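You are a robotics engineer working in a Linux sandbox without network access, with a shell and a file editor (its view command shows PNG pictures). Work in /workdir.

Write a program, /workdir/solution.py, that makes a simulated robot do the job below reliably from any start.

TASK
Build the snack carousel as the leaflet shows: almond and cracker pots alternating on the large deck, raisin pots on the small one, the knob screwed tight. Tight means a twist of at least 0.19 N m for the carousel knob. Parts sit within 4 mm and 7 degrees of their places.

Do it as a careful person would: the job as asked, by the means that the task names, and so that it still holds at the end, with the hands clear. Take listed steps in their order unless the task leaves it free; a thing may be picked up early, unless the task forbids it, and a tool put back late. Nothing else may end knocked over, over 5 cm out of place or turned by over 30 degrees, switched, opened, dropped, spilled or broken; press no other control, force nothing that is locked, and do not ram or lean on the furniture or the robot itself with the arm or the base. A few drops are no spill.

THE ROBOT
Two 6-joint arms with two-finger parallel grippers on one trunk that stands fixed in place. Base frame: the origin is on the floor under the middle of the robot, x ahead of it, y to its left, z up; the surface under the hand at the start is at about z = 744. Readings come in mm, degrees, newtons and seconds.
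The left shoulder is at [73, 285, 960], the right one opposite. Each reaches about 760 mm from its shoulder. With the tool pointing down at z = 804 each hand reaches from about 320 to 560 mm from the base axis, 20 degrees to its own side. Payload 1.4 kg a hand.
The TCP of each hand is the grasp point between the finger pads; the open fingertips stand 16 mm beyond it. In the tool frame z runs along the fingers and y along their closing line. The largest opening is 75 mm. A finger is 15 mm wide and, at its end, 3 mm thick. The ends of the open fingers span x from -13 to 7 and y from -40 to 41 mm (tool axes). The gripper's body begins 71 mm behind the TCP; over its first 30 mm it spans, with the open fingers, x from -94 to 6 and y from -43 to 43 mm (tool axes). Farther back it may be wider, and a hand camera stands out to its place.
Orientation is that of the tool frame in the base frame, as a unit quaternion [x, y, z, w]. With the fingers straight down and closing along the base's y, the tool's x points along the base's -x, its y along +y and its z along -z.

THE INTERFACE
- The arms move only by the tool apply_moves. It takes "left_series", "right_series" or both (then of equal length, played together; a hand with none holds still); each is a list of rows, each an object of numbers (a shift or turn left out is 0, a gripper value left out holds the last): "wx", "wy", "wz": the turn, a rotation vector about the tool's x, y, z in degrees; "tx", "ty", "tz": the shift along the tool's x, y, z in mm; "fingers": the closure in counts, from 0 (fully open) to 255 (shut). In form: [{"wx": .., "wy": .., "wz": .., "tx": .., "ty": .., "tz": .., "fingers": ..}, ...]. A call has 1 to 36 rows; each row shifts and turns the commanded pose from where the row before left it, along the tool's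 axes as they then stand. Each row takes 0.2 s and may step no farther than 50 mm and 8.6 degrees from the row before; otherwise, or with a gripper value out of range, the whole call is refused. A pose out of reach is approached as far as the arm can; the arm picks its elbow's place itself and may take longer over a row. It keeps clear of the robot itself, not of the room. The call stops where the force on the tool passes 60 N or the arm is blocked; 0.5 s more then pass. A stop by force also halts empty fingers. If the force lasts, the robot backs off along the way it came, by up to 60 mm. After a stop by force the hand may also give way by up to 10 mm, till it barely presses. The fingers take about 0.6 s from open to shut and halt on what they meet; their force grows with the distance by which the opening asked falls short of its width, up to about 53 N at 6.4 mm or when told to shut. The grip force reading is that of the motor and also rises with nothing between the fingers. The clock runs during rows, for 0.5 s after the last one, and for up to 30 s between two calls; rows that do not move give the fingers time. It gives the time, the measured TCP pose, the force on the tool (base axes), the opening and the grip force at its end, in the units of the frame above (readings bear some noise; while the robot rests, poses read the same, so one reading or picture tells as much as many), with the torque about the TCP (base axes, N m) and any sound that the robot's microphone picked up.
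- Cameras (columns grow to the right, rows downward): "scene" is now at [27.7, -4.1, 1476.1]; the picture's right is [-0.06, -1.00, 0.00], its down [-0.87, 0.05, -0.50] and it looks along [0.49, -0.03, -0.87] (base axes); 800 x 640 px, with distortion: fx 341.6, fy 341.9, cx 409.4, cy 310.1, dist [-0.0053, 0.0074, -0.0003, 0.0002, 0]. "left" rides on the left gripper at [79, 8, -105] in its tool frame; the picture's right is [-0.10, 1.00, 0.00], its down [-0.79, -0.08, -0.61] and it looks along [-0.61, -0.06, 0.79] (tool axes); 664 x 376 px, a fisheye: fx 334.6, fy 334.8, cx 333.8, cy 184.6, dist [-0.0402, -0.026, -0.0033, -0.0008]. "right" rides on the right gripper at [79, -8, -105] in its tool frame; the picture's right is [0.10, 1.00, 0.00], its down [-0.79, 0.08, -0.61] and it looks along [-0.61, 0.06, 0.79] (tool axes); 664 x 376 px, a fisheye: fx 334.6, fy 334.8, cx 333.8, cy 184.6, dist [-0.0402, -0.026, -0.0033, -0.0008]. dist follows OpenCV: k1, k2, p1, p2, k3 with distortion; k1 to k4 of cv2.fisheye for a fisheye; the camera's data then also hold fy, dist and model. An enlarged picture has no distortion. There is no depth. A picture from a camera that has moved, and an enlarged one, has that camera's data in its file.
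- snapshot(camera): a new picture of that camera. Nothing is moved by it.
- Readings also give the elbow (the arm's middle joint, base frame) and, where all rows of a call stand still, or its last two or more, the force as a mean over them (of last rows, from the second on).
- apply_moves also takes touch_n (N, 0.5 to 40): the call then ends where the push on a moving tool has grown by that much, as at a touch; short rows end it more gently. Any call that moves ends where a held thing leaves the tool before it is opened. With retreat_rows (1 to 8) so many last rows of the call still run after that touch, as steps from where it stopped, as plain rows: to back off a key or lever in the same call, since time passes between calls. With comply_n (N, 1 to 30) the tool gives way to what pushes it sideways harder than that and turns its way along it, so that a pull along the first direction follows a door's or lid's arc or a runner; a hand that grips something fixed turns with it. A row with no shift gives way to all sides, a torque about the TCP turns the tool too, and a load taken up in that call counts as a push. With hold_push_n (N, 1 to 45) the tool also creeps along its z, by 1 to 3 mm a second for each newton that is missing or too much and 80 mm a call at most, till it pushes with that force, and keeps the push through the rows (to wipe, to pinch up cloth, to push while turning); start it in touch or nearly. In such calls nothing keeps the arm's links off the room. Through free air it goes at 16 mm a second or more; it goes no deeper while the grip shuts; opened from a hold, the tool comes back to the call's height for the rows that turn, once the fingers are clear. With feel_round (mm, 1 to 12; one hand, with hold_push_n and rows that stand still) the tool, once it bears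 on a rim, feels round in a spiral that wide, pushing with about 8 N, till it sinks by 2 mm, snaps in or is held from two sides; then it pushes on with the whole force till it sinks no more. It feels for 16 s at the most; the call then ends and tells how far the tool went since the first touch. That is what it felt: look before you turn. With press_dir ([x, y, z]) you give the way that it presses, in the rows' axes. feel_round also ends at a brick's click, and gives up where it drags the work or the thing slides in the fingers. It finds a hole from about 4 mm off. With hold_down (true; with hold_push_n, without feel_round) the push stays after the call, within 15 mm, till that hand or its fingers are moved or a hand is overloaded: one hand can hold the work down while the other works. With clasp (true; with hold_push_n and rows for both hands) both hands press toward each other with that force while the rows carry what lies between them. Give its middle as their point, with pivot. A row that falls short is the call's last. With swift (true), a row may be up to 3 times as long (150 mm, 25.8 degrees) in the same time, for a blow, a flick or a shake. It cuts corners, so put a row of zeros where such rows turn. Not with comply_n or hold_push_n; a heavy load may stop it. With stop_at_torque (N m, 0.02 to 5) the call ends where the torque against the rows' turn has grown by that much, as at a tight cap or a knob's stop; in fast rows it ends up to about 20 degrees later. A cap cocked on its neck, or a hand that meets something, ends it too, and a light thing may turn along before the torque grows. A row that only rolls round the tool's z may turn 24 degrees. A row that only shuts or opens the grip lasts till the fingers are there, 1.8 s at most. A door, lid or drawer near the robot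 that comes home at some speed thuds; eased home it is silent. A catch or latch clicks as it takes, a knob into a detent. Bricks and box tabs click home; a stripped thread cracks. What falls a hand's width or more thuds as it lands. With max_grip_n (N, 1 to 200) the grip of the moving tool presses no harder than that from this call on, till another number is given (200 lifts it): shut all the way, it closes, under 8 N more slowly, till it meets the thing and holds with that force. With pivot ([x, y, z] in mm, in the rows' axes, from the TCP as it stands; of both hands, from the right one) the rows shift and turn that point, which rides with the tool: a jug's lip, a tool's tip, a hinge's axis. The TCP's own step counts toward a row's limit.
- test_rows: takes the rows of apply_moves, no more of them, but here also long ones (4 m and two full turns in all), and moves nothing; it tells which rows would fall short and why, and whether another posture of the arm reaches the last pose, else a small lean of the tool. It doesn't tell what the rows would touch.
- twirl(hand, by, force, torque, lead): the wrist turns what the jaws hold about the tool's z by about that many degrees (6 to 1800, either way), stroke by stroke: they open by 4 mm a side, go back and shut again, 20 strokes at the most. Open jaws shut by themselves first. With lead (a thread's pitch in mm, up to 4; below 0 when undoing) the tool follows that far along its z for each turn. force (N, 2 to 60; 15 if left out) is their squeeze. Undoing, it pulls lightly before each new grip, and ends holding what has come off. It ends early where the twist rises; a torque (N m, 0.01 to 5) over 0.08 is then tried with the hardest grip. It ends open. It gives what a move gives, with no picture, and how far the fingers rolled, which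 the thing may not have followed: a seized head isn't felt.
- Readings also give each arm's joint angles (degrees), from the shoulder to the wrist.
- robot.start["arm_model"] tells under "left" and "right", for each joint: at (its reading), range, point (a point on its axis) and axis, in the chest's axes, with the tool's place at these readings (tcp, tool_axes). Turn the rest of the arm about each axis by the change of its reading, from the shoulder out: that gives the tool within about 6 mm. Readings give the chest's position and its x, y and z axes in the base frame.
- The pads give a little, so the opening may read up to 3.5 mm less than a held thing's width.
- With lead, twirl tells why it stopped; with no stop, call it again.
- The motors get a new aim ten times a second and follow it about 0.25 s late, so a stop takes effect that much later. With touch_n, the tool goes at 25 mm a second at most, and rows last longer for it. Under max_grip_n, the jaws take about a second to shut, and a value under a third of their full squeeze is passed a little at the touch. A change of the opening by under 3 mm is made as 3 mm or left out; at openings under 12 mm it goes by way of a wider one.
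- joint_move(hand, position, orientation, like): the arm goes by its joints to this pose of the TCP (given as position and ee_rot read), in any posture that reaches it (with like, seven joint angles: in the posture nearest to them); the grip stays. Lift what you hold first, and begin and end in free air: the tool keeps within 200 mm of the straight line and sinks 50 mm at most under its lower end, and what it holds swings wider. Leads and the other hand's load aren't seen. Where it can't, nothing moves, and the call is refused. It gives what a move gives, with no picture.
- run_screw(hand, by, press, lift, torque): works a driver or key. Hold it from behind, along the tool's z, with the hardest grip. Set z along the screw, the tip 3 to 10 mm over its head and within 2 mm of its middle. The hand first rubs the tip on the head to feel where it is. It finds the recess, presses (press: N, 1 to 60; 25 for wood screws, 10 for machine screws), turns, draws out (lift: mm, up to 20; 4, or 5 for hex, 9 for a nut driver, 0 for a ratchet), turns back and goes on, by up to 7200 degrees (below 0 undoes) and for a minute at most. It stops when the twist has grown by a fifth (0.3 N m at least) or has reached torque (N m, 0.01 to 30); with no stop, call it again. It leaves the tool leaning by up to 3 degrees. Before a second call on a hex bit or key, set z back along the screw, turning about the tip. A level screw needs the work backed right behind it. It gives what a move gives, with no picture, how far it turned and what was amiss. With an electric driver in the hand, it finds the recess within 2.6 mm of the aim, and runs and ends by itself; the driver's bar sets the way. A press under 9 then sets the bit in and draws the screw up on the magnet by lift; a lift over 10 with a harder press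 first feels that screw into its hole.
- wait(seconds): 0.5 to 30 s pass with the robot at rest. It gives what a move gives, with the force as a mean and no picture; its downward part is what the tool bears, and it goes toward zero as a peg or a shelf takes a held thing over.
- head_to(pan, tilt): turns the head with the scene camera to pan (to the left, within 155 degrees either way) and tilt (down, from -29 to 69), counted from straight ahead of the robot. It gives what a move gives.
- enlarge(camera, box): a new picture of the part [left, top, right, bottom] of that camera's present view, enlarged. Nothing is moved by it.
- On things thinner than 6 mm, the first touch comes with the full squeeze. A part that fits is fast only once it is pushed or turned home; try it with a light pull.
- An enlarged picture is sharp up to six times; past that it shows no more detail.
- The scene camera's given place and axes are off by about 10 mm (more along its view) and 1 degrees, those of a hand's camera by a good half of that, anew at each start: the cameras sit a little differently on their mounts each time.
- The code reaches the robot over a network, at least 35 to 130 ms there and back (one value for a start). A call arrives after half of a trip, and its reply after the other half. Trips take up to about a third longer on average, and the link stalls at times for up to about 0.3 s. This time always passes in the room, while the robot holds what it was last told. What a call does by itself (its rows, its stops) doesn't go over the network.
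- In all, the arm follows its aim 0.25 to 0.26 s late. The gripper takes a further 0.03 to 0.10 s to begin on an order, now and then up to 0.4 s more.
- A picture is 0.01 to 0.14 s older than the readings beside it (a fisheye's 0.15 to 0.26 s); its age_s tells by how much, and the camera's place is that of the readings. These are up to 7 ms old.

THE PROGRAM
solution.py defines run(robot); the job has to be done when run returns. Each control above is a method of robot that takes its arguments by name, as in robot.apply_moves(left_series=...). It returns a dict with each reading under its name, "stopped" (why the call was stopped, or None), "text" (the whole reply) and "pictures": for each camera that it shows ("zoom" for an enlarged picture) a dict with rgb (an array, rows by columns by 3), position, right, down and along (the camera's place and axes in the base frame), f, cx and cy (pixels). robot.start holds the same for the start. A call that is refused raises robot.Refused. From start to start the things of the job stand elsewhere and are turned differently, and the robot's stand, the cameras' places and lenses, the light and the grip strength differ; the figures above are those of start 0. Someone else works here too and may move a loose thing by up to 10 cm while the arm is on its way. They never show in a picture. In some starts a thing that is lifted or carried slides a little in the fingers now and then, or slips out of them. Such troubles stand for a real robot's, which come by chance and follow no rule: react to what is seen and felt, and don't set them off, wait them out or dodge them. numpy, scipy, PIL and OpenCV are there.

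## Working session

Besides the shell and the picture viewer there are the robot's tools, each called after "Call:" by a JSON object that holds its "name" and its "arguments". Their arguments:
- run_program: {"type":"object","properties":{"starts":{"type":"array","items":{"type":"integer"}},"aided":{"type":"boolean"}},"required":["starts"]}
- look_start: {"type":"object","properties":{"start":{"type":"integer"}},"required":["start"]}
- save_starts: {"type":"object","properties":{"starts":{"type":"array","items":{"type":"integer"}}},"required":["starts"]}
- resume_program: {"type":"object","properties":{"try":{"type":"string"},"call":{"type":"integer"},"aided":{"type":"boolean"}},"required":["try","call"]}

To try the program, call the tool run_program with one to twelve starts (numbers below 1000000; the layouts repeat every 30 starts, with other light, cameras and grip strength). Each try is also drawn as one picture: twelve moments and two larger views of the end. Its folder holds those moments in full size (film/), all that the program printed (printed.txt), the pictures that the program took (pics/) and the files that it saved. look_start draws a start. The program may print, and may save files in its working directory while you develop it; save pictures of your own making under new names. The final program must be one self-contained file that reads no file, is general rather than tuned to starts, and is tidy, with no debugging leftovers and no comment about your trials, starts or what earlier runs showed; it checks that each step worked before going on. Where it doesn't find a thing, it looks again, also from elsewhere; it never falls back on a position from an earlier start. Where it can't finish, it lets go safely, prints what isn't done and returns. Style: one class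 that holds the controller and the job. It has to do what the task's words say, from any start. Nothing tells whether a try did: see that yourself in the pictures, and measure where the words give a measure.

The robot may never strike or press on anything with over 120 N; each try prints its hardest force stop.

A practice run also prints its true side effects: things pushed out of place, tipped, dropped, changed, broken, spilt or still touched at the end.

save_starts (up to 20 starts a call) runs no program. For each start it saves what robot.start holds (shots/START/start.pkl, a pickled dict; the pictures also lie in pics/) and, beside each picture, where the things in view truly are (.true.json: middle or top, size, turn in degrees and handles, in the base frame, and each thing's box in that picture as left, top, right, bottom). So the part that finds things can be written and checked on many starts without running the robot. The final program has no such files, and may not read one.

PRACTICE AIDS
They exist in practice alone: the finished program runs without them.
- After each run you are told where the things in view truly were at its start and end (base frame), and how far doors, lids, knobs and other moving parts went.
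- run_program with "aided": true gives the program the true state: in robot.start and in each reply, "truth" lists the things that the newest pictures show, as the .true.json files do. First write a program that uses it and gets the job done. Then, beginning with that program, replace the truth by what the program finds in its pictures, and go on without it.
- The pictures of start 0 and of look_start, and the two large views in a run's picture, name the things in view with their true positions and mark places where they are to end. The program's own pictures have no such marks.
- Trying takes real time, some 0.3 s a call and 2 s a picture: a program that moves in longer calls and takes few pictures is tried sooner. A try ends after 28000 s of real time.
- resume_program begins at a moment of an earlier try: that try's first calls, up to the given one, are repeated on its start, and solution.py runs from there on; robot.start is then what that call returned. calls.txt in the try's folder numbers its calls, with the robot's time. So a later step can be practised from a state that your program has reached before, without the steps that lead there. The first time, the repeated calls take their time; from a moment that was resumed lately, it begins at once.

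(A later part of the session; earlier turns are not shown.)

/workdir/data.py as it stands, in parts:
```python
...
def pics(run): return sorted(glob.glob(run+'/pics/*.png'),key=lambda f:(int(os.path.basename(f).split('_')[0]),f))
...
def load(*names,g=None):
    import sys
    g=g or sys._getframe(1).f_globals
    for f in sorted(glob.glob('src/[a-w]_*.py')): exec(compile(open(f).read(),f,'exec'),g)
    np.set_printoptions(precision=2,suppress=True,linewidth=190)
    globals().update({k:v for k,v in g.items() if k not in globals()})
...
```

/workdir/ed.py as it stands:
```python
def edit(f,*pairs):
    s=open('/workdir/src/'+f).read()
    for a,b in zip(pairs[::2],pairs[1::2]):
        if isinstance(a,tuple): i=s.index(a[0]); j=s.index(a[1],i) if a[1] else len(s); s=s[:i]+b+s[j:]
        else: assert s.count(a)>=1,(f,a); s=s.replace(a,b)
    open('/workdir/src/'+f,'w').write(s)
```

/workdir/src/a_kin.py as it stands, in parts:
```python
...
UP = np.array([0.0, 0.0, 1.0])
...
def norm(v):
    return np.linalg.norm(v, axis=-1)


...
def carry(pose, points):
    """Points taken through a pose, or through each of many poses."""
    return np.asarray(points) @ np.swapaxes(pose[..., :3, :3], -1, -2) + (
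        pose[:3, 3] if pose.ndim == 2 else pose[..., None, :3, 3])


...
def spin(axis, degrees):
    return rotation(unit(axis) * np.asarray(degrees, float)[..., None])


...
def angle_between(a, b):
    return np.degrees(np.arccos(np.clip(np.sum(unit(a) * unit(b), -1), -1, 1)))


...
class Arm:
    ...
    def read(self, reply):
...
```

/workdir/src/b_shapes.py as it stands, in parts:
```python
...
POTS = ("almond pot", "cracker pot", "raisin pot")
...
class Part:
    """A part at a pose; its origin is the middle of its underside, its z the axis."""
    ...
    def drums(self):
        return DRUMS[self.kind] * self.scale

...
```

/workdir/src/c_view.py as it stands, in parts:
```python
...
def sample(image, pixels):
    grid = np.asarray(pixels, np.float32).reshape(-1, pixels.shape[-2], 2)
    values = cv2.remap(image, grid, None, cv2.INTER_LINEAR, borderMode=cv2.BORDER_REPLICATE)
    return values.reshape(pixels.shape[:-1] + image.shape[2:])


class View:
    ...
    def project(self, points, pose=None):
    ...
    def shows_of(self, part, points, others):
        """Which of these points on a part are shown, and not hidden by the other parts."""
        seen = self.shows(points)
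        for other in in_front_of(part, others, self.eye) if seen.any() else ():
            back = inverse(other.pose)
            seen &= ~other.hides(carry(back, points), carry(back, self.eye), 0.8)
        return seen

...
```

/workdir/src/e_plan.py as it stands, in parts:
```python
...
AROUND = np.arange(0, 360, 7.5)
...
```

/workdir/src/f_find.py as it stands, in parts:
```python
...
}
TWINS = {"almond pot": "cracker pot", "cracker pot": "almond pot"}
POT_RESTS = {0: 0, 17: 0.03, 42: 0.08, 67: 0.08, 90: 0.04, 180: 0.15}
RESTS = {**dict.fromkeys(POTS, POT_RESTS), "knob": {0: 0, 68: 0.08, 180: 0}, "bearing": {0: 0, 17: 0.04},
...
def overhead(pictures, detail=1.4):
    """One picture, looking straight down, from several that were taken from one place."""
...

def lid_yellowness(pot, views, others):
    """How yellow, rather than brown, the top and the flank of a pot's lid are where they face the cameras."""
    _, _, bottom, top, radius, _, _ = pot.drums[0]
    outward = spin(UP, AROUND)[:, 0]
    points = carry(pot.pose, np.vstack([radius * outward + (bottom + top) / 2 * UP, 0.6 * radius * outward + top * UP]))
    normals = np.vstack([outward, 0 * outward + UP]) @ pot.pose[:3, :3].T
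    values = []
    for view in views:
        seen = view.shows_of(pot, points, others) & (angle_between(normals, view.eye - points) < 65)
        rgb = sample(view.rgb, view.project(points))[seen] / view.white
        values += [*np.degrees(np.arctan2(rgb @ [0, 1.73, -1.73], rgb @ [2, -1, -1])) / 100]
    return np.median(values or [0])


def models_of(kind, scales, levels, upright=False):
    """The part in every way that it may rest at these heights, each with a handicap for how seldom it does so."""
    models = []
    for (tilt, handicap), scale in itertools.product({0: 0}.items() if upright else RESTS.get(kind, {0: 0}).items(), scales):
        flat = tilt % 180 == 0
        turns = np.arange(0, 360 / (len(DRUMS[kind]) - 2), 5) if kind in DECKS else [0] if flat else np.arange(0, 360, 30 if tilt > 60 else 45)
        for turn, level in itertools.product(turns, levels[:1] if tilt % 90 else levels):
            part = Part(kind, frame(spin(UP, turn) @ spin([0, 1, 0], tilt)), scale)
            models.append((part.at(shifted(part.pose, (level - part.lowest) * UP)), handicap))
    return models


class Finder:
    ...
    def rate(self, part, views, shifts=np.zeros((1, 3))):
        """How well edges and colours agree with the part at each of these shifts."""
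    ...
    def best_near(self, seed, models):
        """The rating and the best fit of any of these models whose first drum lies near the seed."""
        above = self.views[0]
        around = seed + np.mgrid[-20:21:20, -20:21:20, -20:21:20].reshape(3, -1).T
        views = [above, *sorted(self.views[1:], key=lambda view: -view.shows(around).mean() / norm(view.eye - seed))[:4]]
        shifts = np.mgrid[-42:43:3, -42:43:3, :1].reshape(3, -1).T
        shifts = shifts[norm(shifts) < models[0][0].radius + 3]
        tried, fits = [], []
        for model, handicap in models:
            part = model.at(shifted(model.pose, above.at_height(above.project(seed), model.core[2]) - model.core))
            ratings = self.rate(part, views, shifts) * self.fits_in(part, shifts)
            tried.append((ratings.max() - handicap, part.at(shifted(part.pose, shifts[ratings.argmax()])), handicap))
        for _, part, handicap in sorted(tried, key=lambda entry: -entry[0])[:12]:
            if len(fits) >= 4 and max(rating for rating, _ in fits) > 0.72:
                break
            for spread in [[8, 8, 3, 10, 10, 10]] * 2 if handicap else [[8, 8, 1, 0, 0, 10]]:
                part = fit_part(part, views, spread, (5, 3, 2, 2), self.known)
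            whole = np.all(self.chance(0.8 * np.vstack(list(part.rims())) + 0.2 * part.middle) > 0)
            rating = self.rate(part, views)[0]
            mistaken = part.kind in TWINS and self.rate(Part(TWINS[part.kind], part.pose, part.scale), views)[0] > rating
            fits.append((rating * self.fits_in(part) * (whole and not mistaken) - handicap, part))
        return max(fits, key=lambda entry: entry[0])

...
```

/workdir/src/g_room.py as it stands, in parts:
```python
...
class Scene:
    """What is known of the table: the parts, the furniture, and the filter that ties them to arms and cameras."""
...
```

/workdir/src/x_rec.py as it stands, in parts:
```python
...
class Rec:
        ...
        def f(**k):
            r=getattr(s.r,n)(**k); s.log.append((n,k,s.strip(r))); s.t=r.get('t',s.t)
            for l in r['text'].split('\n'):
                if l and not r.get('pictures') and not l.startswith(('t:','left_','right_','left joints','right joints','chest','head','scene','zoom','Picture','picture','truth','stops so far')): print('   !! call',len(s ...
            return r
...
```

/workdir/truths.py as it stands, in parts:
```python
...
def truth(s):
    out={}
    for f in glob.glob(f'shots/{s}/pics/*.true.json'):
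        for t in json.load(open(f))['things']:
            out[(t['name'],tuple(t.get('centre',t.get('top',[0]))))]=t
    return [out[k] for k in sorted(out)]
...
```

```bash
cd /workdir && export OMP_NUM_THREADS=1 OPENBLAS_NUM_THREADS=1 && python3 - <<'E'
from ed import edit
edit('f_find.py',('def lid_yellowness','def models_of('),'''def kind_by_lid(pot, views, others):
    """Tells a large pot's kind by the hue of its lid, where top and flank face the cameras: brown or yellow."""
    _, _, bottom, top, radius, _, _ = pot.drums[0]
    outward = spin(UP, AROUND)[:, 0]
    points = carry(pot.pose, np.vstack([radius * outward + (bottom + top) / 2 * UP, 0.6 * radius * outward + top * UP]))
    normals = np.vstack([outward, 0 * outward + UP]) @ pot.pose[:3, :3].T
    rgb = np.vstack([sample(view.rgb, view.project(points))[
        view.shows_of(pot, points, others) & (angle_between(normals, view.eye - points) < 65)] / view.white for view in views])
    hues = np.degrees(np.arctan2(rgb @ [0, 1.73, -1.73], rgb @ [2, -1, -1]))
    return "cracker pot" if np.sum(hues > 41) > len(hues) / 2 else "almond pot"


''',
'TWINS = {"almond pot": "cracker pot", "cracker pot": "almond pot"}\n','',
'mistaken = part.kind in TWINS and self.rate(Part(TWINS[part.kind], part.pose, part.scale), views)[0] > rating',
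'mistaken = part.kind in POTS[:2] and kind_by_lid(part, views, self.known) != part.kind')
E
grep -n "TWINS\|^SURE\|^COUNTS" src/[a-w]_*.py; timeout 500 python3 findtest.py 038_start230 | cut -c1-250
```

```text
src/g_room.py:68:SURE = 0.87
src/g_room.py:71:COUNTS = {"large deck": 1, "small deck": 1, "raisin pot": 3, "cracker pot": 3, "almond pot": 3,
src/w_job.py:9:SURELY_TIGHT = 1.25 * TIGHT
  find foot 0.67/0*
  find large deck 0.95/0*
  find small deck 0.88/0*
  find raisin pot 1.03/0* 1.02/0* 1.02/0*
  find cracker pot 0.97/0* 0.90/0*
  find almond pot 0.89/0* 0.89/0* 0.52/0 0.52/0 0.58/0 0.54/0 0.52/0
calib 7 8 1.0842757383361947
calib 29 37 1.0762927654506447
  find raisin pot 1.21/0* 1.20/0* 1.19/0*
  find cracker pot 1.09/0* 1.09/11* 0.52/178 0.68/27 0.88/8 0.89/90*
  find almond pot 1.05/0* 1.07/0* 0.54/86 0.66/178 0.72/39 0.50/177 0.59/91 0.53/174
  find bearing 0.94/0*
  find long spacer 0.96/0*
  find short spacer 0.84/87
  find knob 0.87/0*
  find collar 1.09/0*
  find almond pot 0.72/39 0.50/177 0.59/91
  find short spacer 0.84/87*
  find almond pot 0.72/39* 0.50/177 0.59/91 0.65/29 0.64/179 0.61/15
supports large  0.78 small  0.73 raisin 0.84 raisin 0.81 raisin 0.76 cracke 0.86 cracke 0.84 cracke 0.76 almond 0.80 almond 0.76 bearin 0.89 long s 0.89 knob 0.71 collar 0.85
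  find almond pot 0.73/39 0.53/176 0.54/90 0.56/9
  find short spacer 0.85/89
  find short spacer 
  find almond pot 0.73/39* 0.53/176 0.54/90 0.56/9
  find short spacer 0.85/89*
runs/038_start230 182s scale 1.0766 (1.0838) med 0.7 small deck[ 0. -3.  0.]/0(0) cracker pot[ -5. -13.  -0.]/91(90) short spacer[ 1. -4. -1.]/89(90) missing {}
[ 0.62  1.36  0.19 -0.1  -0.66  0.04  0.04 -1.51  1.89 -1.61  0.35 -1.11  0.09 -0.19  0.76  1.02 -0.15 -0.25 -0.33 -1.15  0.01 -0.16  0.06]
[-7.32  1.97  5.86 -0.43 -0.32 -0.25 -0.67 -1.41  1.84 -3.45 -3.3   0.91  0.12 -0.22  0.41  0.67 -0.1  -0.35 -0.33 -1.71 -0.02 -0.15  0.08]
```

```bash
cd /workdir && export OMP_NUM_THREADS=1 OPENBLAS_NUM_THREADS=1 && cat > ty2.py <<'E'
import sys,inspect; from data import *; load()
src=open('src/f_find.py').read(); i=src.index('def kind_by_lid'); f=src[i:src.index('def models_of')].replace('kind_by_lid','hue_of'); exec(f[:f.index('    return "cracker')]+'    return np.median(hues)\n')
R={}
for r in sorted(glob.glob('runs/0*')):
    F=pics(r)[3:6]
    if len(F)==3 and all('zoom' in f and int(os.path.basename(f).split('_')[0])<15 for f in F): R[int(r.split('start')[1])]=F
P=print; print=lambda*a,**k:0; kind_by_lid=lambda p,*a:p.kind
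for n in sorted(R)[int(sys.argv[1])::2]:
  try:
    o=overhead([pic(f) for f in R[n]]); S=Scene(o); T=[t for t in truth(n%30) if t['name'] in POTS[:2]]; out={k:[] for k in POTS[:2]}
    for p in S.loose:
        if p.kind in out:
            t=min(T,key=lambda t:norm((np.array(t['centre'])-p.middle)[:2])); out[t['name']].append('%.0f%s'%(hue_of(p,[o],S.parts),'!'*(t['name']!=p.kind)))
    P(n,':',*out['almond pot'],'|',*out['cracker pot'],flush=True)
  except Exception as e: P(n,repr(e))
E
(timeout 560 python3 ty2.py 0 > mk/ty0.txt 2>&1 & timeout 560 python3 ty2.py 1 > mk/ty1.txt 2>&1; wait); cat mk/ty0.txt mk/ty1.txt | sort -n | tr '\n' ';'
```

```text
0 : 15 17 | 48 48 48;5 : | 58 59;10 : 18 17 | 51 51 51;19 : 16 | 53 53 53;35 : | 54 53;36 : 20 19 |;40 : 16 13 | 49 49 49;42 : 22 22 | 51 51;43 : 20 19 | 53 53 53;46 : 25 26 | 56 56 56;49 : | 55 56 56;50 : | 62;52 : | 58 58;53 : | 55;54 : | 51 51 51;56 : | 57;57 : 16 | 49;60 : 20 | 52;66 : |;70 : 19 17 | 50 50 50;76 : | 55 55 55;80 : 23 | 57 57;82 : 15 |;83 : 18 18 18 | 51;86 : | 51 50 50;96 : 25 24 | 55;110 : 26 | 57 57;113 : 24 22 | 52;121 : 16 | 50 51 50;122 : 11 | 48 48;123 : 25 | 56 57 57;124 : | 55 55 55;127 : | 51 50 51;128 : 31 30 | 56 56;129 : 28 | 57 58 58;131 : 25 | 56 56;132 : 23 | 56 56;133 : | 53 53 53;134 : 31 | 59 59;135 : 31 | 58 59 59;136 : 22 23 | 54 54 54;137 : 23 24 | 54 54 54;138 : 25 26 |;139 : | 54 54 54;140 : 26 | 58 58;141 : | 56 56;142 : 28 | 56 56 56;143 : 15 15 | 50;144 : | 50 49 49;145 : | 49 49;146 : | 52 52 52;147 : | 53 53;148 : 33 | 56;149 : 22 | 53 53;150 : 27 | 57 57;155 : | 58 58;156 : 18 15 | 49;160 : 19 19 | 51 52 52;163 : | 46 46 46;164 : | 57 57;169 : | 49 49 50;170 : 13 14 | 47 47;171 : | 58 58;173 : 24 24 | 53;199 : | 51 50 50;201 : | 45 46;210 : | 60 60;211 : 21 | 54 54 54;212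 : | 57 57 57;213 : | 53 53 53;214 : 26 26 | 56 56 56;215 : | 56 56;216 : 23 | 56;217 : | 52 52 52;218 : | 49 49;219 : 24 25 | 54 55 55;220 : 30 29 | 59 59 59;221 : | 52 52;222 : 27 | 54 54;223 : 31 31 | 56 56 56;224 : 11 | 47 47;225 : | 59 59 60;230 : 15 17 | 49 49;234 : | 57 57 57;239 : 17 | 52 52 52;
```

```bash
cd /workdir && ls && ls src && wc -l src/*.py && cat mk.py
```

```text
a.txt
armfit.py
ba.py
bench.py
bigm.py
bigs.py
body.pkl
body.py
body2.pkl
body2.py
body3.py
chk.py
cmdlog.py
cols.pkl
cols.py
data.py
dev.py
e1.py
ed.py
ekftest.py
ends.py
feet.pkl
fin.py
fin2.py
final_34.py
findtest.py
fingerfit.py
fitall.py
fits.pkl
fits2.pkl
fits3.pkl
fits4.pkl
ft
fuzz.py
jl.py
lg.sh
m.png
m2.png
mass.py
mk
mk.py
mks.sh
mock.py
mock2.py
mont.py
mounts.pkl
ms.py
off.py
path.py
pics
plot.py
rd.py
rep.py
runs
sep.py
sep1.pkl
sep2.pkl
shots
show.py
solution.py
src
src_bak24
src_bak27
src_bak28
src_bak30
src_bak34
start0
stats.py
sup.py
sup2.py
t.py
t171.py
t2.py
t83.py
th.py
th2.py
tk.py
truths.py
ty.py
ty2.py
a_kin.py
b_shapes.py
c_view.py
d_estimate.py
e_plan.py
f_find.py
g_room.py
w_job.py
x1.py
x10.py
x11.py
x12.py
x13.py
x14.py
x15.py
x16.py
x2.py
x3.py
x4.py
x5.py
x6.py
x7.py
x8.py
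x9.py
x_19.py
x_common.py
x_rec.py
x_view.py
   321 src/a_kin.py
   212 src/b_shapes.py
   256 src/c_view.py
   142 src/d_estimate.py
   336 src/e_plan.py
   206 src/f_find.py
   327 src/g_room.py
   793 src/w_job.py
    15 src/x1.py
    11 src/x10.py
    20 src/x11.py
    15 src/x12.py
     5 src/x13.py
    34 src/x14.py
     8 src/x15.py
    10 src/x16.py
    21 src/x2.py
    26 src/x3.py
    32 src/x4.py
    18 src/x5.py
    72 src/x6.py
     1 src/x7.py
    14 src/x8.py
     2 src/x9.py
     2 src/x_19.py
    33 src/x_common.py
    51 src/x_rec.py
    24 src/x_view.py
  3007 total
"""mk.py [extra files] | mk.py resume RUN CALL [extra] | mk.py final"""
import sys,glob,pickle,base64,zlib,numpy as np
a=sys.argv[1:]; src=''.join(open(f).read() for f in sorted(glob.glob('src/[a-w]_*.py')))
if a[:1]==['final']:
    src=''.join(l for l in src.splitlines(True) if not l.rstrip().endswith('#D'))+'def run(robot):\n    CarouselBuilder(robot).build()\n'
else:
    src+=open('src/x_rec.py').read()
    if a[:1]==['resume']:
        run,call=a[1],int(a[2]); a=a[3:]; st=pickle.load(open(run+'/log.pkl','rb'))[0][2]
        for c,p in st['pictures'].items(): p['rgb']=np.zeros((640,800,3) if c=='scene' else (376,664,3),np.uint8)
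        src+='import base64,zlib\nRESUME=pickle.loads(zlib.decompress(base64.b64decode(%r)))\n'%base64.b64encode(zlib.compress(pickle.dumps(dict(start=st,state=pickle.load(open(run+'/state.pkl','rb'))['states'][call]))))
    src+=''.join(open(f).read() for f in a)
compile(src,'solution.py','exec'); open('solution.py','w').write(src)
```

```bash
cd /workdir && grep -n "kind_by_lid" -r src | head; grep -n "def kind_by_lid" -A45 src/f_find.py
```

```text
src/f_find.py:74:def kind_by_lid(pot, views, others):
src/f_find.py:182:            mistaken = part.kind in POTS[:2] and kind_by_lid(part, views, self.known) != part.kind
74:def kind_by_lid(pot, views, others):
75-    """Tells a large pot's kind by the hue of its lid, where top and flank face the cameras: brown or yellow."""
76-    _, _, bottom, top, radius, _, _ = pot.drums[0]
77-    outward = spin(UP, AROUND)[:, 0]
78-    points = carry(pot.pose, np.vstack([radius * outward + (bottom + top) / 2 * UP, 0.6 * radius * outward + top * UP]))
79-    normals = np.vstack([outward, 0 * outward + UP]) @ pot.pose[:3, :3].T
80-    rgb = np.vstack([sample(view.rgb, view.project(points))[
81-        view.shows_of(pot, points, others) & (angle_between(normals, view.eye - points) < 65)] / view.white for view in views])
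82-    hues = np.degrees(np.arctan2(rgb @ [0, 1.73, -1.73], rgb @ [2, -1, -1]))
83-    return "cracker pot" if np.sum(hues > 41) > len(hues) / 2 else "almond pot"
84-
85-
86-def models_of(kind, scales, levels, upright=False):
87-    """The part in every way that it may rest at these heights, each with a handicap for how seldom it does so."""
88-    models = []
89-    for (tilt, handicap), scale in itertools.product({0: 0}.items() if upright else RESTS.get(kind, {0: 0}).items(), scales):
90-        flat = tilt % 180 == 0
91-        turns = np.arange(0, 360 / (len(DRUMS[kind]) - 2), 5) if kind in DECKS else [0] if flat else np.arange(0, 360, 30 if tilt > 60 else 45)
92-        for turn, level in itertools.product(turns, levels[:1] if tilt % 90 else levels):
93-            part = Part(kind, frame(spin(UP, turn) @ spin([0, 1, 0], tilt)), scale)
94-            models.append((part.at(shifted(part.pose, (level - part.lowest) * UP)), handicap))
95-    return models
96-
97-
98-class Finder:
99-    """Looks for parts in several views, the first from overhead: colours tell where to try, edges decide."""
100-
101-    def __init__(self, views, known, chance, level=None):
102-        self.views, self.known, self.chance, self.level = views, list(known), chance, level
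103-        self.bases = []  # Known parts that others may lie on.
104-        self.grains = {view: cv2.GaussianBlur(view.grain, (0, 0), 2.1)[::2, ::2].copy() for view in views}
105-        self.likeness = lru_cache(3 * len(views) + 1)(likeness)
106-
107-    def like(self, view, colour, pixels):
108-        return sample(self.likeness(view, colour), pixels / 2)
109-
110-    def seeds(self, models):
111-        """Places at which the colour or the round top of the part's first drum stands out, the best first."""
112-        model, above = models[0][0], self.views[0]
113-        points = np.stack([level_grid(height) for height in {8 * round(part.core[2] / 8) for part, _ in models}])
114-        votes, voters = np.zeros((2, *points.shape[:-1]))
115-        for view in self.views[::-1]:
116-            free = np.ones(view.blocked.shape, np.float32)
117-            for part in set(self.known) - set(self.bases):
118-                for corners in part.rims():
119-                    cv2.fillConvexPoly(free, cv2.convexHull(view.project(corners).astype(np.int32)), 0)
```

```bash
cd /workdir && export OMP_NUM_THREADS=1 OPENBLAS_NUM_THREADS=1 && sed -i 's/np.sum(hues > 41)/np.sum(hues > 40)/' src/f_find.py && python3 mk.py final && grep -n "print(" solution.py; wc -l solution.py; cat src/w_job.py | grep -v '#D$' | sed -n 1,400p
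```

```text
1819:        print(f"Trouble ({step}): {trouble}")
2543:        print("Not done: " + ", ".join(undone) if undone else f"The carousel is built; its knob has held {self.knob_twist:.2f} N m.")
2567 solution.py
# --------------------------------------------------------------------- job

PARKED = np.array([-15, -38, 92, 80, 90, 0.0])
# Where to try a hole, outward and to the side, in steps. A part that lands on a rim slides outward by itself.
PECKS = np.array([(-0.4, 0), (-0.4, 0), (-1.5, 0), (-0.6, 1), (-0.6, -1), (1, 0), (-2, 1), (-2, -1)])
GRIP_FORCES = {"large deck": 45, "small deck": 40, "bearing": 30, "knob": 40}
PITCH = 1.5
TIGHT = 0.19  # N m
SURELY_TIGHT = 1.25 * TIGHT
SEATED = 0.035  # A twist beyond this tells that the knob has come to its seat.
TWIST_DOUBT = 0.09  # By how many N m the joints' friction may overstate a twist.
HOLD_DOWN = [8, 8, 8, *range(8, 18), 18, 18, 18, 18]  # Newtons on the knob, ever more, to keep the foot from turning along.


def wrapped(degrees, period=360):
    return (degrees + period / 2) % period - period / 2


@contextlib.contextmanager
def attempting(step):
    try:
        yield
    except Trouble as trouble:
        print(f"Trouble ({step}): {trouble}")


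def bearing_of(vector):
    return np.degrees(np.arctan2(vector[..., 1], vector[..., 0]))


def clockwise(degrees):
    return frame(spin(-UP, degrees))


class CarouselBuilder:
    """Holds the robot's controller and builds the carousel with it."""

    def __init__(self, robot):
        self.robot = robot
        self.left, self.right = self.arms = [Arm(side, robot.start) for side in ("left", "right")]
        self.scene, self.knob_twist = None, 0
        self.random = np.random.default_rng(0)

    # ---- moving

    def call(self, control, **arguments):
        try:
            reply = getattr(self.robot, control)(**arguments)
        except self.robot.Refused as refusal:
            raise Trouble(refusal) from refusal
        for arm in self.arms:
            if arm.side + "_position" in reply:
                arm.read(reply)
        return reply

    def play(self, arm, commands, opening=None, **options):
        """Runs a row for each commanded pose, or several where it lies too far from the last."""
        poses = [pose for a, b in zip([arm.command, *commands], commands) for pose in line_of_poses(a, b, 49, 8.5)]
        for first in range(0, len(poses), 36):
            some = poses[first:first + 36]
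            steps = difference(np.linalg.solve([arm.command, *some[:-1]], some), np.eye(4)).round(4).tolist()
            rows = [dict(zip(("tx", "ty", "tz", "wx", "wy", "wz"), step)) for step in steps]
            if opening is not None:
                rows[0]["fingers"] = round(255 * (1 - min(opening, 75) / 75))
            reply = self.call("apply_moves", **{arm.side + "_series": rows}, **options)
            arm.command, arm.drift = some[-1], arm.drift + 1
            if stopped := reply["stopped"] or next((reply[key] for key in reply if "out of reach" in key), None):
                if "robot's body" in stopped:
                    arm.barred = np.vstack([arm.barred, arm.joints])
                for each in self.arms:
                    if each is arm or each.load < 0:
                        self.anchor(each, each.reading)
                raise Trouble(stopped)

    def anchor(self, arm, command):
        """Names the commanded pose outright: after a stop or very many rows it is only roughly known."""
        arm.command, arm.drift, arm.load = command, np.inf, max(arm.load, 0)
        with contextlib.suppress(Trouble):
            self.call("joint_move", hand=arm.side, position=command[:3, 3].tolist(), like=np.insert(arm.angles, 2, 0).tolist(),
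                      orientation=Rotation.from_matrix(command[:3, :3]).as_quat().tolist())
            arm.drift = 0

    def steer(self, arm, tools, touching=False, press=0, **options):
        """Takes the tool through these poses. What it misses by in free air is made up for in the next moves."""
        commands, expected = arm.commands(tools, press)
        self.play(arm, commands, **options)
        if not touching:
            arm.learn(expected)

    def glide(self, arm, tool, step=10, **options):
        start = arm.tool
        self.steer(arm, paced(np.array([start, *line_of_poses(start, tool, step, 5)]), step, 5), **options)

    def settle(self, arm, tool, tolerance, rounds=4):
        for _ in range(rounds):
            if norm((arm.tool - tool)[:3, 3] * [1, 1, 0.6]) < tolerance:
                break
            self.steer(arm, [tool])

    def set_fingers(self, arm, opening, rows=3, **options):
        self.play(arm, [arm.command] * rows, opening, **options)

    def room(self, arm=None):
        """What this arm has to avoid. A missing part may stand anywhere on the table, or hang on the post's top."""
        scene, parts, unknown = self.scene, self.scene.parts, []
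        if scene.missing() and not self.holder:
            unknown = [(frame(pos=[500, 0, TABLE]), np.array([900, 900, 70]))]
            if scene.lost_by_the_post(scene.next_kind):
                parts = [*parts, Part(scene.next_kind, frame(pos=scene.foot.top), scene.scale)]
        if arm is None:
            return Room(parts, scene.furniture, unknown)
        other = self.other(arm)
        (middles,), radii = arm_balls(other, other.joints[None], hand_balls(other, other.width))
        return Room(parts + ([other.carried] if other.held else []), scene.furniture, unknown, (middles, radii))

    def other(self, arm):
        return self.left if arm is self.right else self.right

    @property
    def holder(self):
        return next((arm for arm in self.arms if arm.held), None)

    def balls(self, arm, opening=None):
        balls = hand_balls(arm, arm.width if opening is None else opening)
        return np.vstack([balls, load_balls(arm.held)]) if arm.held else balls

    def travel(self, arm, joints, opening=None, margin=0):
        path = route(arm, self.room(arm), self.balls(arm, opening) + [0, 0, 0, margin], joints)
        if path is None and not arm.held and norm([arm.joints, joints] - PARKED).min() > 12:
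            self.travel(arm, PARKED, opening)
            return self.travel(arm, joints, opening, margin)
        if path is None:
            raise Trouble("there is no clear way for the arm")
        if arm.drift > 40:
            self.anchor(arm, arm.command)
        self.steer(arm, paced(arm.chain(path)[0], 20 if arm.held else 40, 7.3), opening=opening)

    def staging(self, arm, tool, direction, least, opening=None):
        """The nearest pose along this direction at which the hand is well clear of everything."""
        tools = shifted(tool, np.arange(least, least + 100, 10)[:, None] * direction)
        joints, leeway = arm.solve(tools)
        clearance = self.room().clearance(arm, joints, self.balls(arm, opening))
        return tools[np.argmax(np.minimum(clearance, 14) - 100 * np.cumsum(leeway < -1))]

    def come_to(self, arm, tool, direction, least, opening=None):
        self.travel(arm, arm.solve(self.staging(arm, tool, direction, least, opening)[None])[0][0], opening)

    def park(self, but=None):
        for arm in self.arms:
            if arm is not but and norm(arm.joints - PARKED) > 12:
                self.travel(arm, PARKED)

    def clear_view(self):
        self.glide(self.left, frame(spin([0, 1, 0], 180), [230, 330, 990]), 30)
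        for arm in self.right, self.left:
            self.steer(arm, paced(arm.chain(np.linspace(arm.joints, PARKED, 40))[0], 40, 7.3))

    # ---- looking

    def overhead_view(self):
        wide = View(self.robot.start["pictures"]["scene"])
        size = (wide.focal[0] * np.array([0.68, 0.544])).astype(int)
        corners = [np.clip(wide.middle + wide.focal * [x, y] - size / 2, 0, wide.size - size).astype(int)
                   for x, y in ((-0.62, 0.05), (0, 0.04), (0.62, 0.05))]
        return overhead([self.call("enlarge", camera="scene", box=np.r_[corner, corner + size].tolist())["pictures"]["zoom"]
                         for corner in corners])

    def hand_view(self, arm, zoom_at=None):
        self.call("wait", seconds=0.5)
        if zoom_at is None:
            picture = self.call("snapshot", camera=arm.side)["pictures"][arm.side]
        else:
            wide = View(self.robot.start["pictures"][arm.side])
            corner = np.clip(wide.project(zoom_at, arm.tool @ arm.lens) - 150, [60, 0], wide.size - [360, 300]).astype(int)
            picture = self.call("enlarge", camera=arm.side, box=np.r_[corner, corner + 300].tolist())["pictures"]["zoom"]
        view = View(picture, arm)
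        view.pose = arm.camera(view)[0]
        view.block_fingers()
        return view

    def tour(self, arm, points, count, leans=(-25, 40), margin=0):
        """Views of these points from the hand's camera in different postures."""
        self.park(but=arm)
        pattern, views = View(self.robot.start["pictures"][arm.side], arm), []
        pattern.opening = 75
        pattern.block_fingers()
        for joints in outlooks(arm, self.room(arm), pattern, points, count, leans, self.random):
            with contextlib.suppress(Trouble):
                self.travel(arm, joints, 75, margin)
                views.append(self.hand_view(arm))
        return views

    def side_of_table(self, arm):
        """Points all over the part of the table that this arm works on."""
        ys = slice(-580, 61, 40) if arm is self.right else slice(0, 581, 40)
        return carry(self.scene.furniture.pose, np.mgrid[-180:181:40, ys, 25:26].reshape(3, -1).T)

    def survey(self, pan, tilt):
        """Finds the parts, their size and each arm's errors, from pictures taken in many postures."""
        self.call("head_to", pan=pan, tilt=tilt)
        self.clear_view()
        views = [self.overhead_view()]
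        scene = self.scene = Scene(views[0])
        post = np.array([scene.foot.on_axis(height) for height in range(0, 200, 20)])
        for arm, count in (self.left, 4), (self.right, 8):
            own = self.tour(arm, self.side_of_table(arm), count, margin=20) + self.tour(arm, post, 3, (35, 55), 20)
            arm.mount = fit_mount(own, arm.mount)[0]
            scene.estimate.enter(arm, Arm.SPREAD)
            for view in own:
                view.block_fingers()
            for _ in range(2):
                views += [view for view in sorted(own, key=lambda view: abs(view.angles[5]))
                          if view not in views and scene.observe(view, reaches=(5, 3, 2, 2), search=True)]
        views[0].pose = scene.head.pose
        scene.furniture = Furniture(views[0], scene.foot)
        scene.drop(*(part for part in scene.loose if part.kind in POTS))
        scene.last_seen.clear()
        scene.drop(*scene.search(views))
        scene.restart(self.arms, views)
        scene.drop(*scene.lost(views, scene.loose, 0.3))
        self.hunt(views)

    def hunt(self, views):
        """Searches for the missing parts: round where they were last seen, then everywhere, then at doubtful finds."""
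        scene = self.scene
        for reach, count in (120, 4), (999, 7), (60, 3):
            for arm in self.arms:
                kinds = [kind for kind in scene.missing() if (kind in DECKS) == (arm is self.left)]
                places = np.reshape([scene.last_seen[kind] for kind in kinds if kind in scene.last_seen], (-1, 3))
                points = level_grid(TABLE + 25, 30).reshape(-1, 3)
                points = points[cdist(points[:, :2], places[:, :2]).min(1, initial=999) < reach]
                if kinds:
                    points = points if reach < 999 and len(points) else self.side_of_table(arm)
                    views += [view for view in self.tour(arm, points, count + len(places)) if scene.observe(view, search=True)]
            doubtful = scene.search(views) if scene.missing() else []
            if not scene.missing() and (reach < 999 or not doubtful):
                return
            if count > 3:
                scene.drop(*doubtful)

    def head_view(self):
        """Takes a view from overhead and corrects the scene by it."""
        scene, view = self.scene, self.overhead_view()
        view.carrier, view.pose = scene.head, scene.head.pose
        scene.follow_carousel(view)
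        for pot in scene.pots:
            scene.estimate.loosen(pot, [1, 1, 0, 0, 0, 0])
        scene.observe(view)
        return view

    def look_again(self):
        """Checks where everything is, and searches for what is not there."""
        scene, view = self.scene, self.head_view()
        scene.drop(*scene.lost([view], scene.loose))
        if scene.stack[-1].kind in DECKS:
            scene.drop(*scene.lost([view], scene.riders(scene.stack[-1])[1:], 0.5))
        self.hunt([view])

    def look(self, arm, *parts):
        """Takes a view from an empty hand, and forgets the loose parts that it shows to be gone; these it checks closely."""
        scene, view = self.scene, self.hand_view(arm)
        others = scene.loose if scene.observe(view, search=True) else []
        scene.drop(*scene.lost([view], others), *scene.lost([view], parts, 0.42, 0.3))
        return view

    def confirm(self, arm, part, seat):
        """Checks, if need be from several sides, that a part that was let go sits at its seat."""
        scene, views = self.scene, [self.look(arm)]
        for bar in 0.65, 0.45 if part.kind == "bearing" else 0.6:
            if part.kind in POTS and scene.find_turn(views, scene.stack[-1]):
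                scene.observe(views[0], search=True)
            off = norm(part.pose[:3, 3] - seat().pose[:3, 3])
            if scene.fit(views, [part]) > bar and off < 4 and part.tilt < 6:
                return
            if len(views) == 1:
                scene.estimate.loosen(part, [1, 1, 1, 2, 2, 4])
                points = np.vstack(list(part.rims()))
                views += [view for view in self.tour(arm, points, 3, (0, 45)) if scene.observe(view, search=True)]
        scene.drop(part)
        raise Trouble(f"the {part.kind} does not sit at its place")

    def watch(self, arm):
        """Views of what this arm holds, from the other hand's camera."""
        watcher, part, views = self.other(arm), arm.carried, []
        room = self.room(watcher)
        middles, radii = room.balls
        for joints in vantages(watcher, room, part, arm.tool[:3, 1]):
            with contextlib.suppress(Trouble):
                self.travel(watcher, joints, 75, 10)
            if norm(watcher.joints - joints) < 15:
                views.append(view := self.hand_view(watcher, part.middle - 25 * UP))
                nearer = norm(middles - view.eye) < norm(part.middle - view.eye)
                view.block_balls(middles[nearer], radii[nearer] + 2)
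        self.park(but=arm)
        return views

    def check_hold(self, arm, base):
        """Measures, with both hands' cameras, where the held part is against the others; it is to go onto this base."""
        scene, estimate = self.scene, self.scene.estimate
        own = self.hand_view(arm, arm.carried.middle if arm.held.kind in (*WASHERS, "knob") else None)
        views = [*self.watch(arm), own]
        for _ in range(2):
            for view in views:
                scene.observe(view, [arm.carried], search=True)
            for view in views:
                view.pose, view.slopes = view.carrier.camera(view)
            if not (base in scene.decks and scene.find_turn(views, base, [arm.carried])):
                break
        if base in scene.stack and scene.fit(views, scene.carousel, [arm.carried]) < 0.35:
            raise Trouble("the carousel is not where it was")
        part = find_slide(arm.carried, arm.tool, views, scene.parts)
        modes = np.diag([1.5, 0.4, 1.5, 0.8, 3, 0.8]) @ np.kron(np.eye(2), arm.tool[:3, :3].T)
        estimate.enter_held(part, own, np.vstack([modes, np.r_[0, 0, 0, 4 * part.axis]]))
        seen = [estimate.observe(view, [part], scene.parts, (5, 3, 2, 2), search=True) for view in views]
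        estimate.forget(part)
        if any(seen):
            arm.held = part.at(inverse(arm.tool) @ part.pose)

    # ---- handling

    def take(self, arm, part, grip):
        scene, opening = self.scene, opening_for(part, 6)
        self.park(but=arm)
        self.come_to(arm, part.pose @ grip, way_out(part.pose @ grip), 40, opening)
        scene.estimate.loosen(part, [2, 2, 0, 0, 0, 0])
        missing = scene.missing()
        self.look(arm, part)
        if scene.missing() != missing:
            raise Trouble("something is not where it was")
        tool = part.pose @ grip
        self.glide(arm, shifted(tool, 22 * way_out(tool)))
        self.glide(arm, tool, 6)
        self.settle(arm, tool, 1.2, 2)
        self.set_fingers(arm, 0, 7, max_grip_n=GRIP_FORCES.get(part.kind, 22))
        scene.drop(part)
        if not arm.spans(part):
            raise Trouble(f"the fingers missed the {part.kind}")
        held, arm.source, arm.heft = part.at(inverse(arm.tool) @ part.pose), part, 1.0
        pinch = held.on_axis(grip[2, 3])
        arm.held = held.at(shifted(turn_about(pinch, aligning(held.axis, held.axis * [1, 0, 1])) @ held.pose, pinch * [0, -1, 0]))
        self.glide(arm, self.staging(arm, arm.tool, UP, 22))

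    def hover(self, arm, base, goal, entry):
        """Brings the held part over its goal and measures both anew. Gives the tool's pose for the goal, and
        how far short of that it has to let go."""
        goal_on_base = inverse(base.pose) @ goal.pose
        for _ in range(3):
            held = arm.held
            cost, turn, short = placing(arm, self.room(), goal.at(base.pose @ goal_on_base), entry)
            if np.isinf(cost):
                raise Trouble(f"the {goal.kind} cannot be set there as it is held")
            relative = goal_on_base @ frame(spin(UP, turn))
            tool = base.pose @ relative @ inverse(held.pose)
            self.come_to(arm, tool, UP, entry + 20)
            self.glide(arm, shifted(tool, (entry + 18) * UP))
            self.check_hold(arm, base)
            expected, tool = tool, base.pose @ relative @ inverse(arm.held.pose)
            if angle_between(held.axis, arm.held.axis) < 8 and norm((tool - expected)[:3, 3]) < 15:
                break
        return tool, short

    def let_go(self, arm, direction):
        arm.held = None
        self.steer(arm, [arm.tool] * 4, touching=True)
        self.set_fingers(arm, arm.width + 11)
        self.glide(arm, self.staging(arm, arm.tool, direction, 30))

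    def set_down(self, arm, stop):
        tool, _ = self.hover(arm, stop, stop, 0)
        self.glide(arm, shifted(tool, -UP), 4, touching=True)
        self.scene.loose.append(stop)
        self.scene.enter(stop, 3)
        self.let_go(arm, way_out(tool))
        self.look(arm, stop)
        if stop not in self.scene.loose:
            raise Trouble(f"the {stop.kind} did not stay where it was set down")

    def put_away(self, arm):
        """Sets the held part down wherever that is easiest, or else where it came from."""
        stops, room = [*self.scene.stops(arm.held.kind), arm.source], self.room()
        costs = [placing(arm, room, stop, 0)[0] + stop.tilt / 20 + 20 * (stop is arm.source) for stop in stops]
        if not np.isfinite(costs).any():
            raise Trouble(f"there is no place to set the {arm.held.kind} down")
        self.set_down(arm, stops[np.argmin(costs)])

    def move_aside(self, parts):
        """Sets one of these parts down at a free spot: the first one that can be taken."""
        for part in parts:
            stops = self.scene.stops(part.kind)
            if way := stops and Planner(self.arms, Room(self.scene.parts, self.scene.furniture), stops).best([part]):
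                self.take(*way[:3])
                return self.set_down(way[0], way[3])
        raise Trouble("what is in the way cannot be moved")

    def fetch(self, seat, entry):
        """Gets a part into a hand so that it can go to this seat. Gives the arm."""
        scene = self.scene

        def plan(parts, without=()):
            room = Room([part for part in scene.parts if part not in without], scene.furniture)
```

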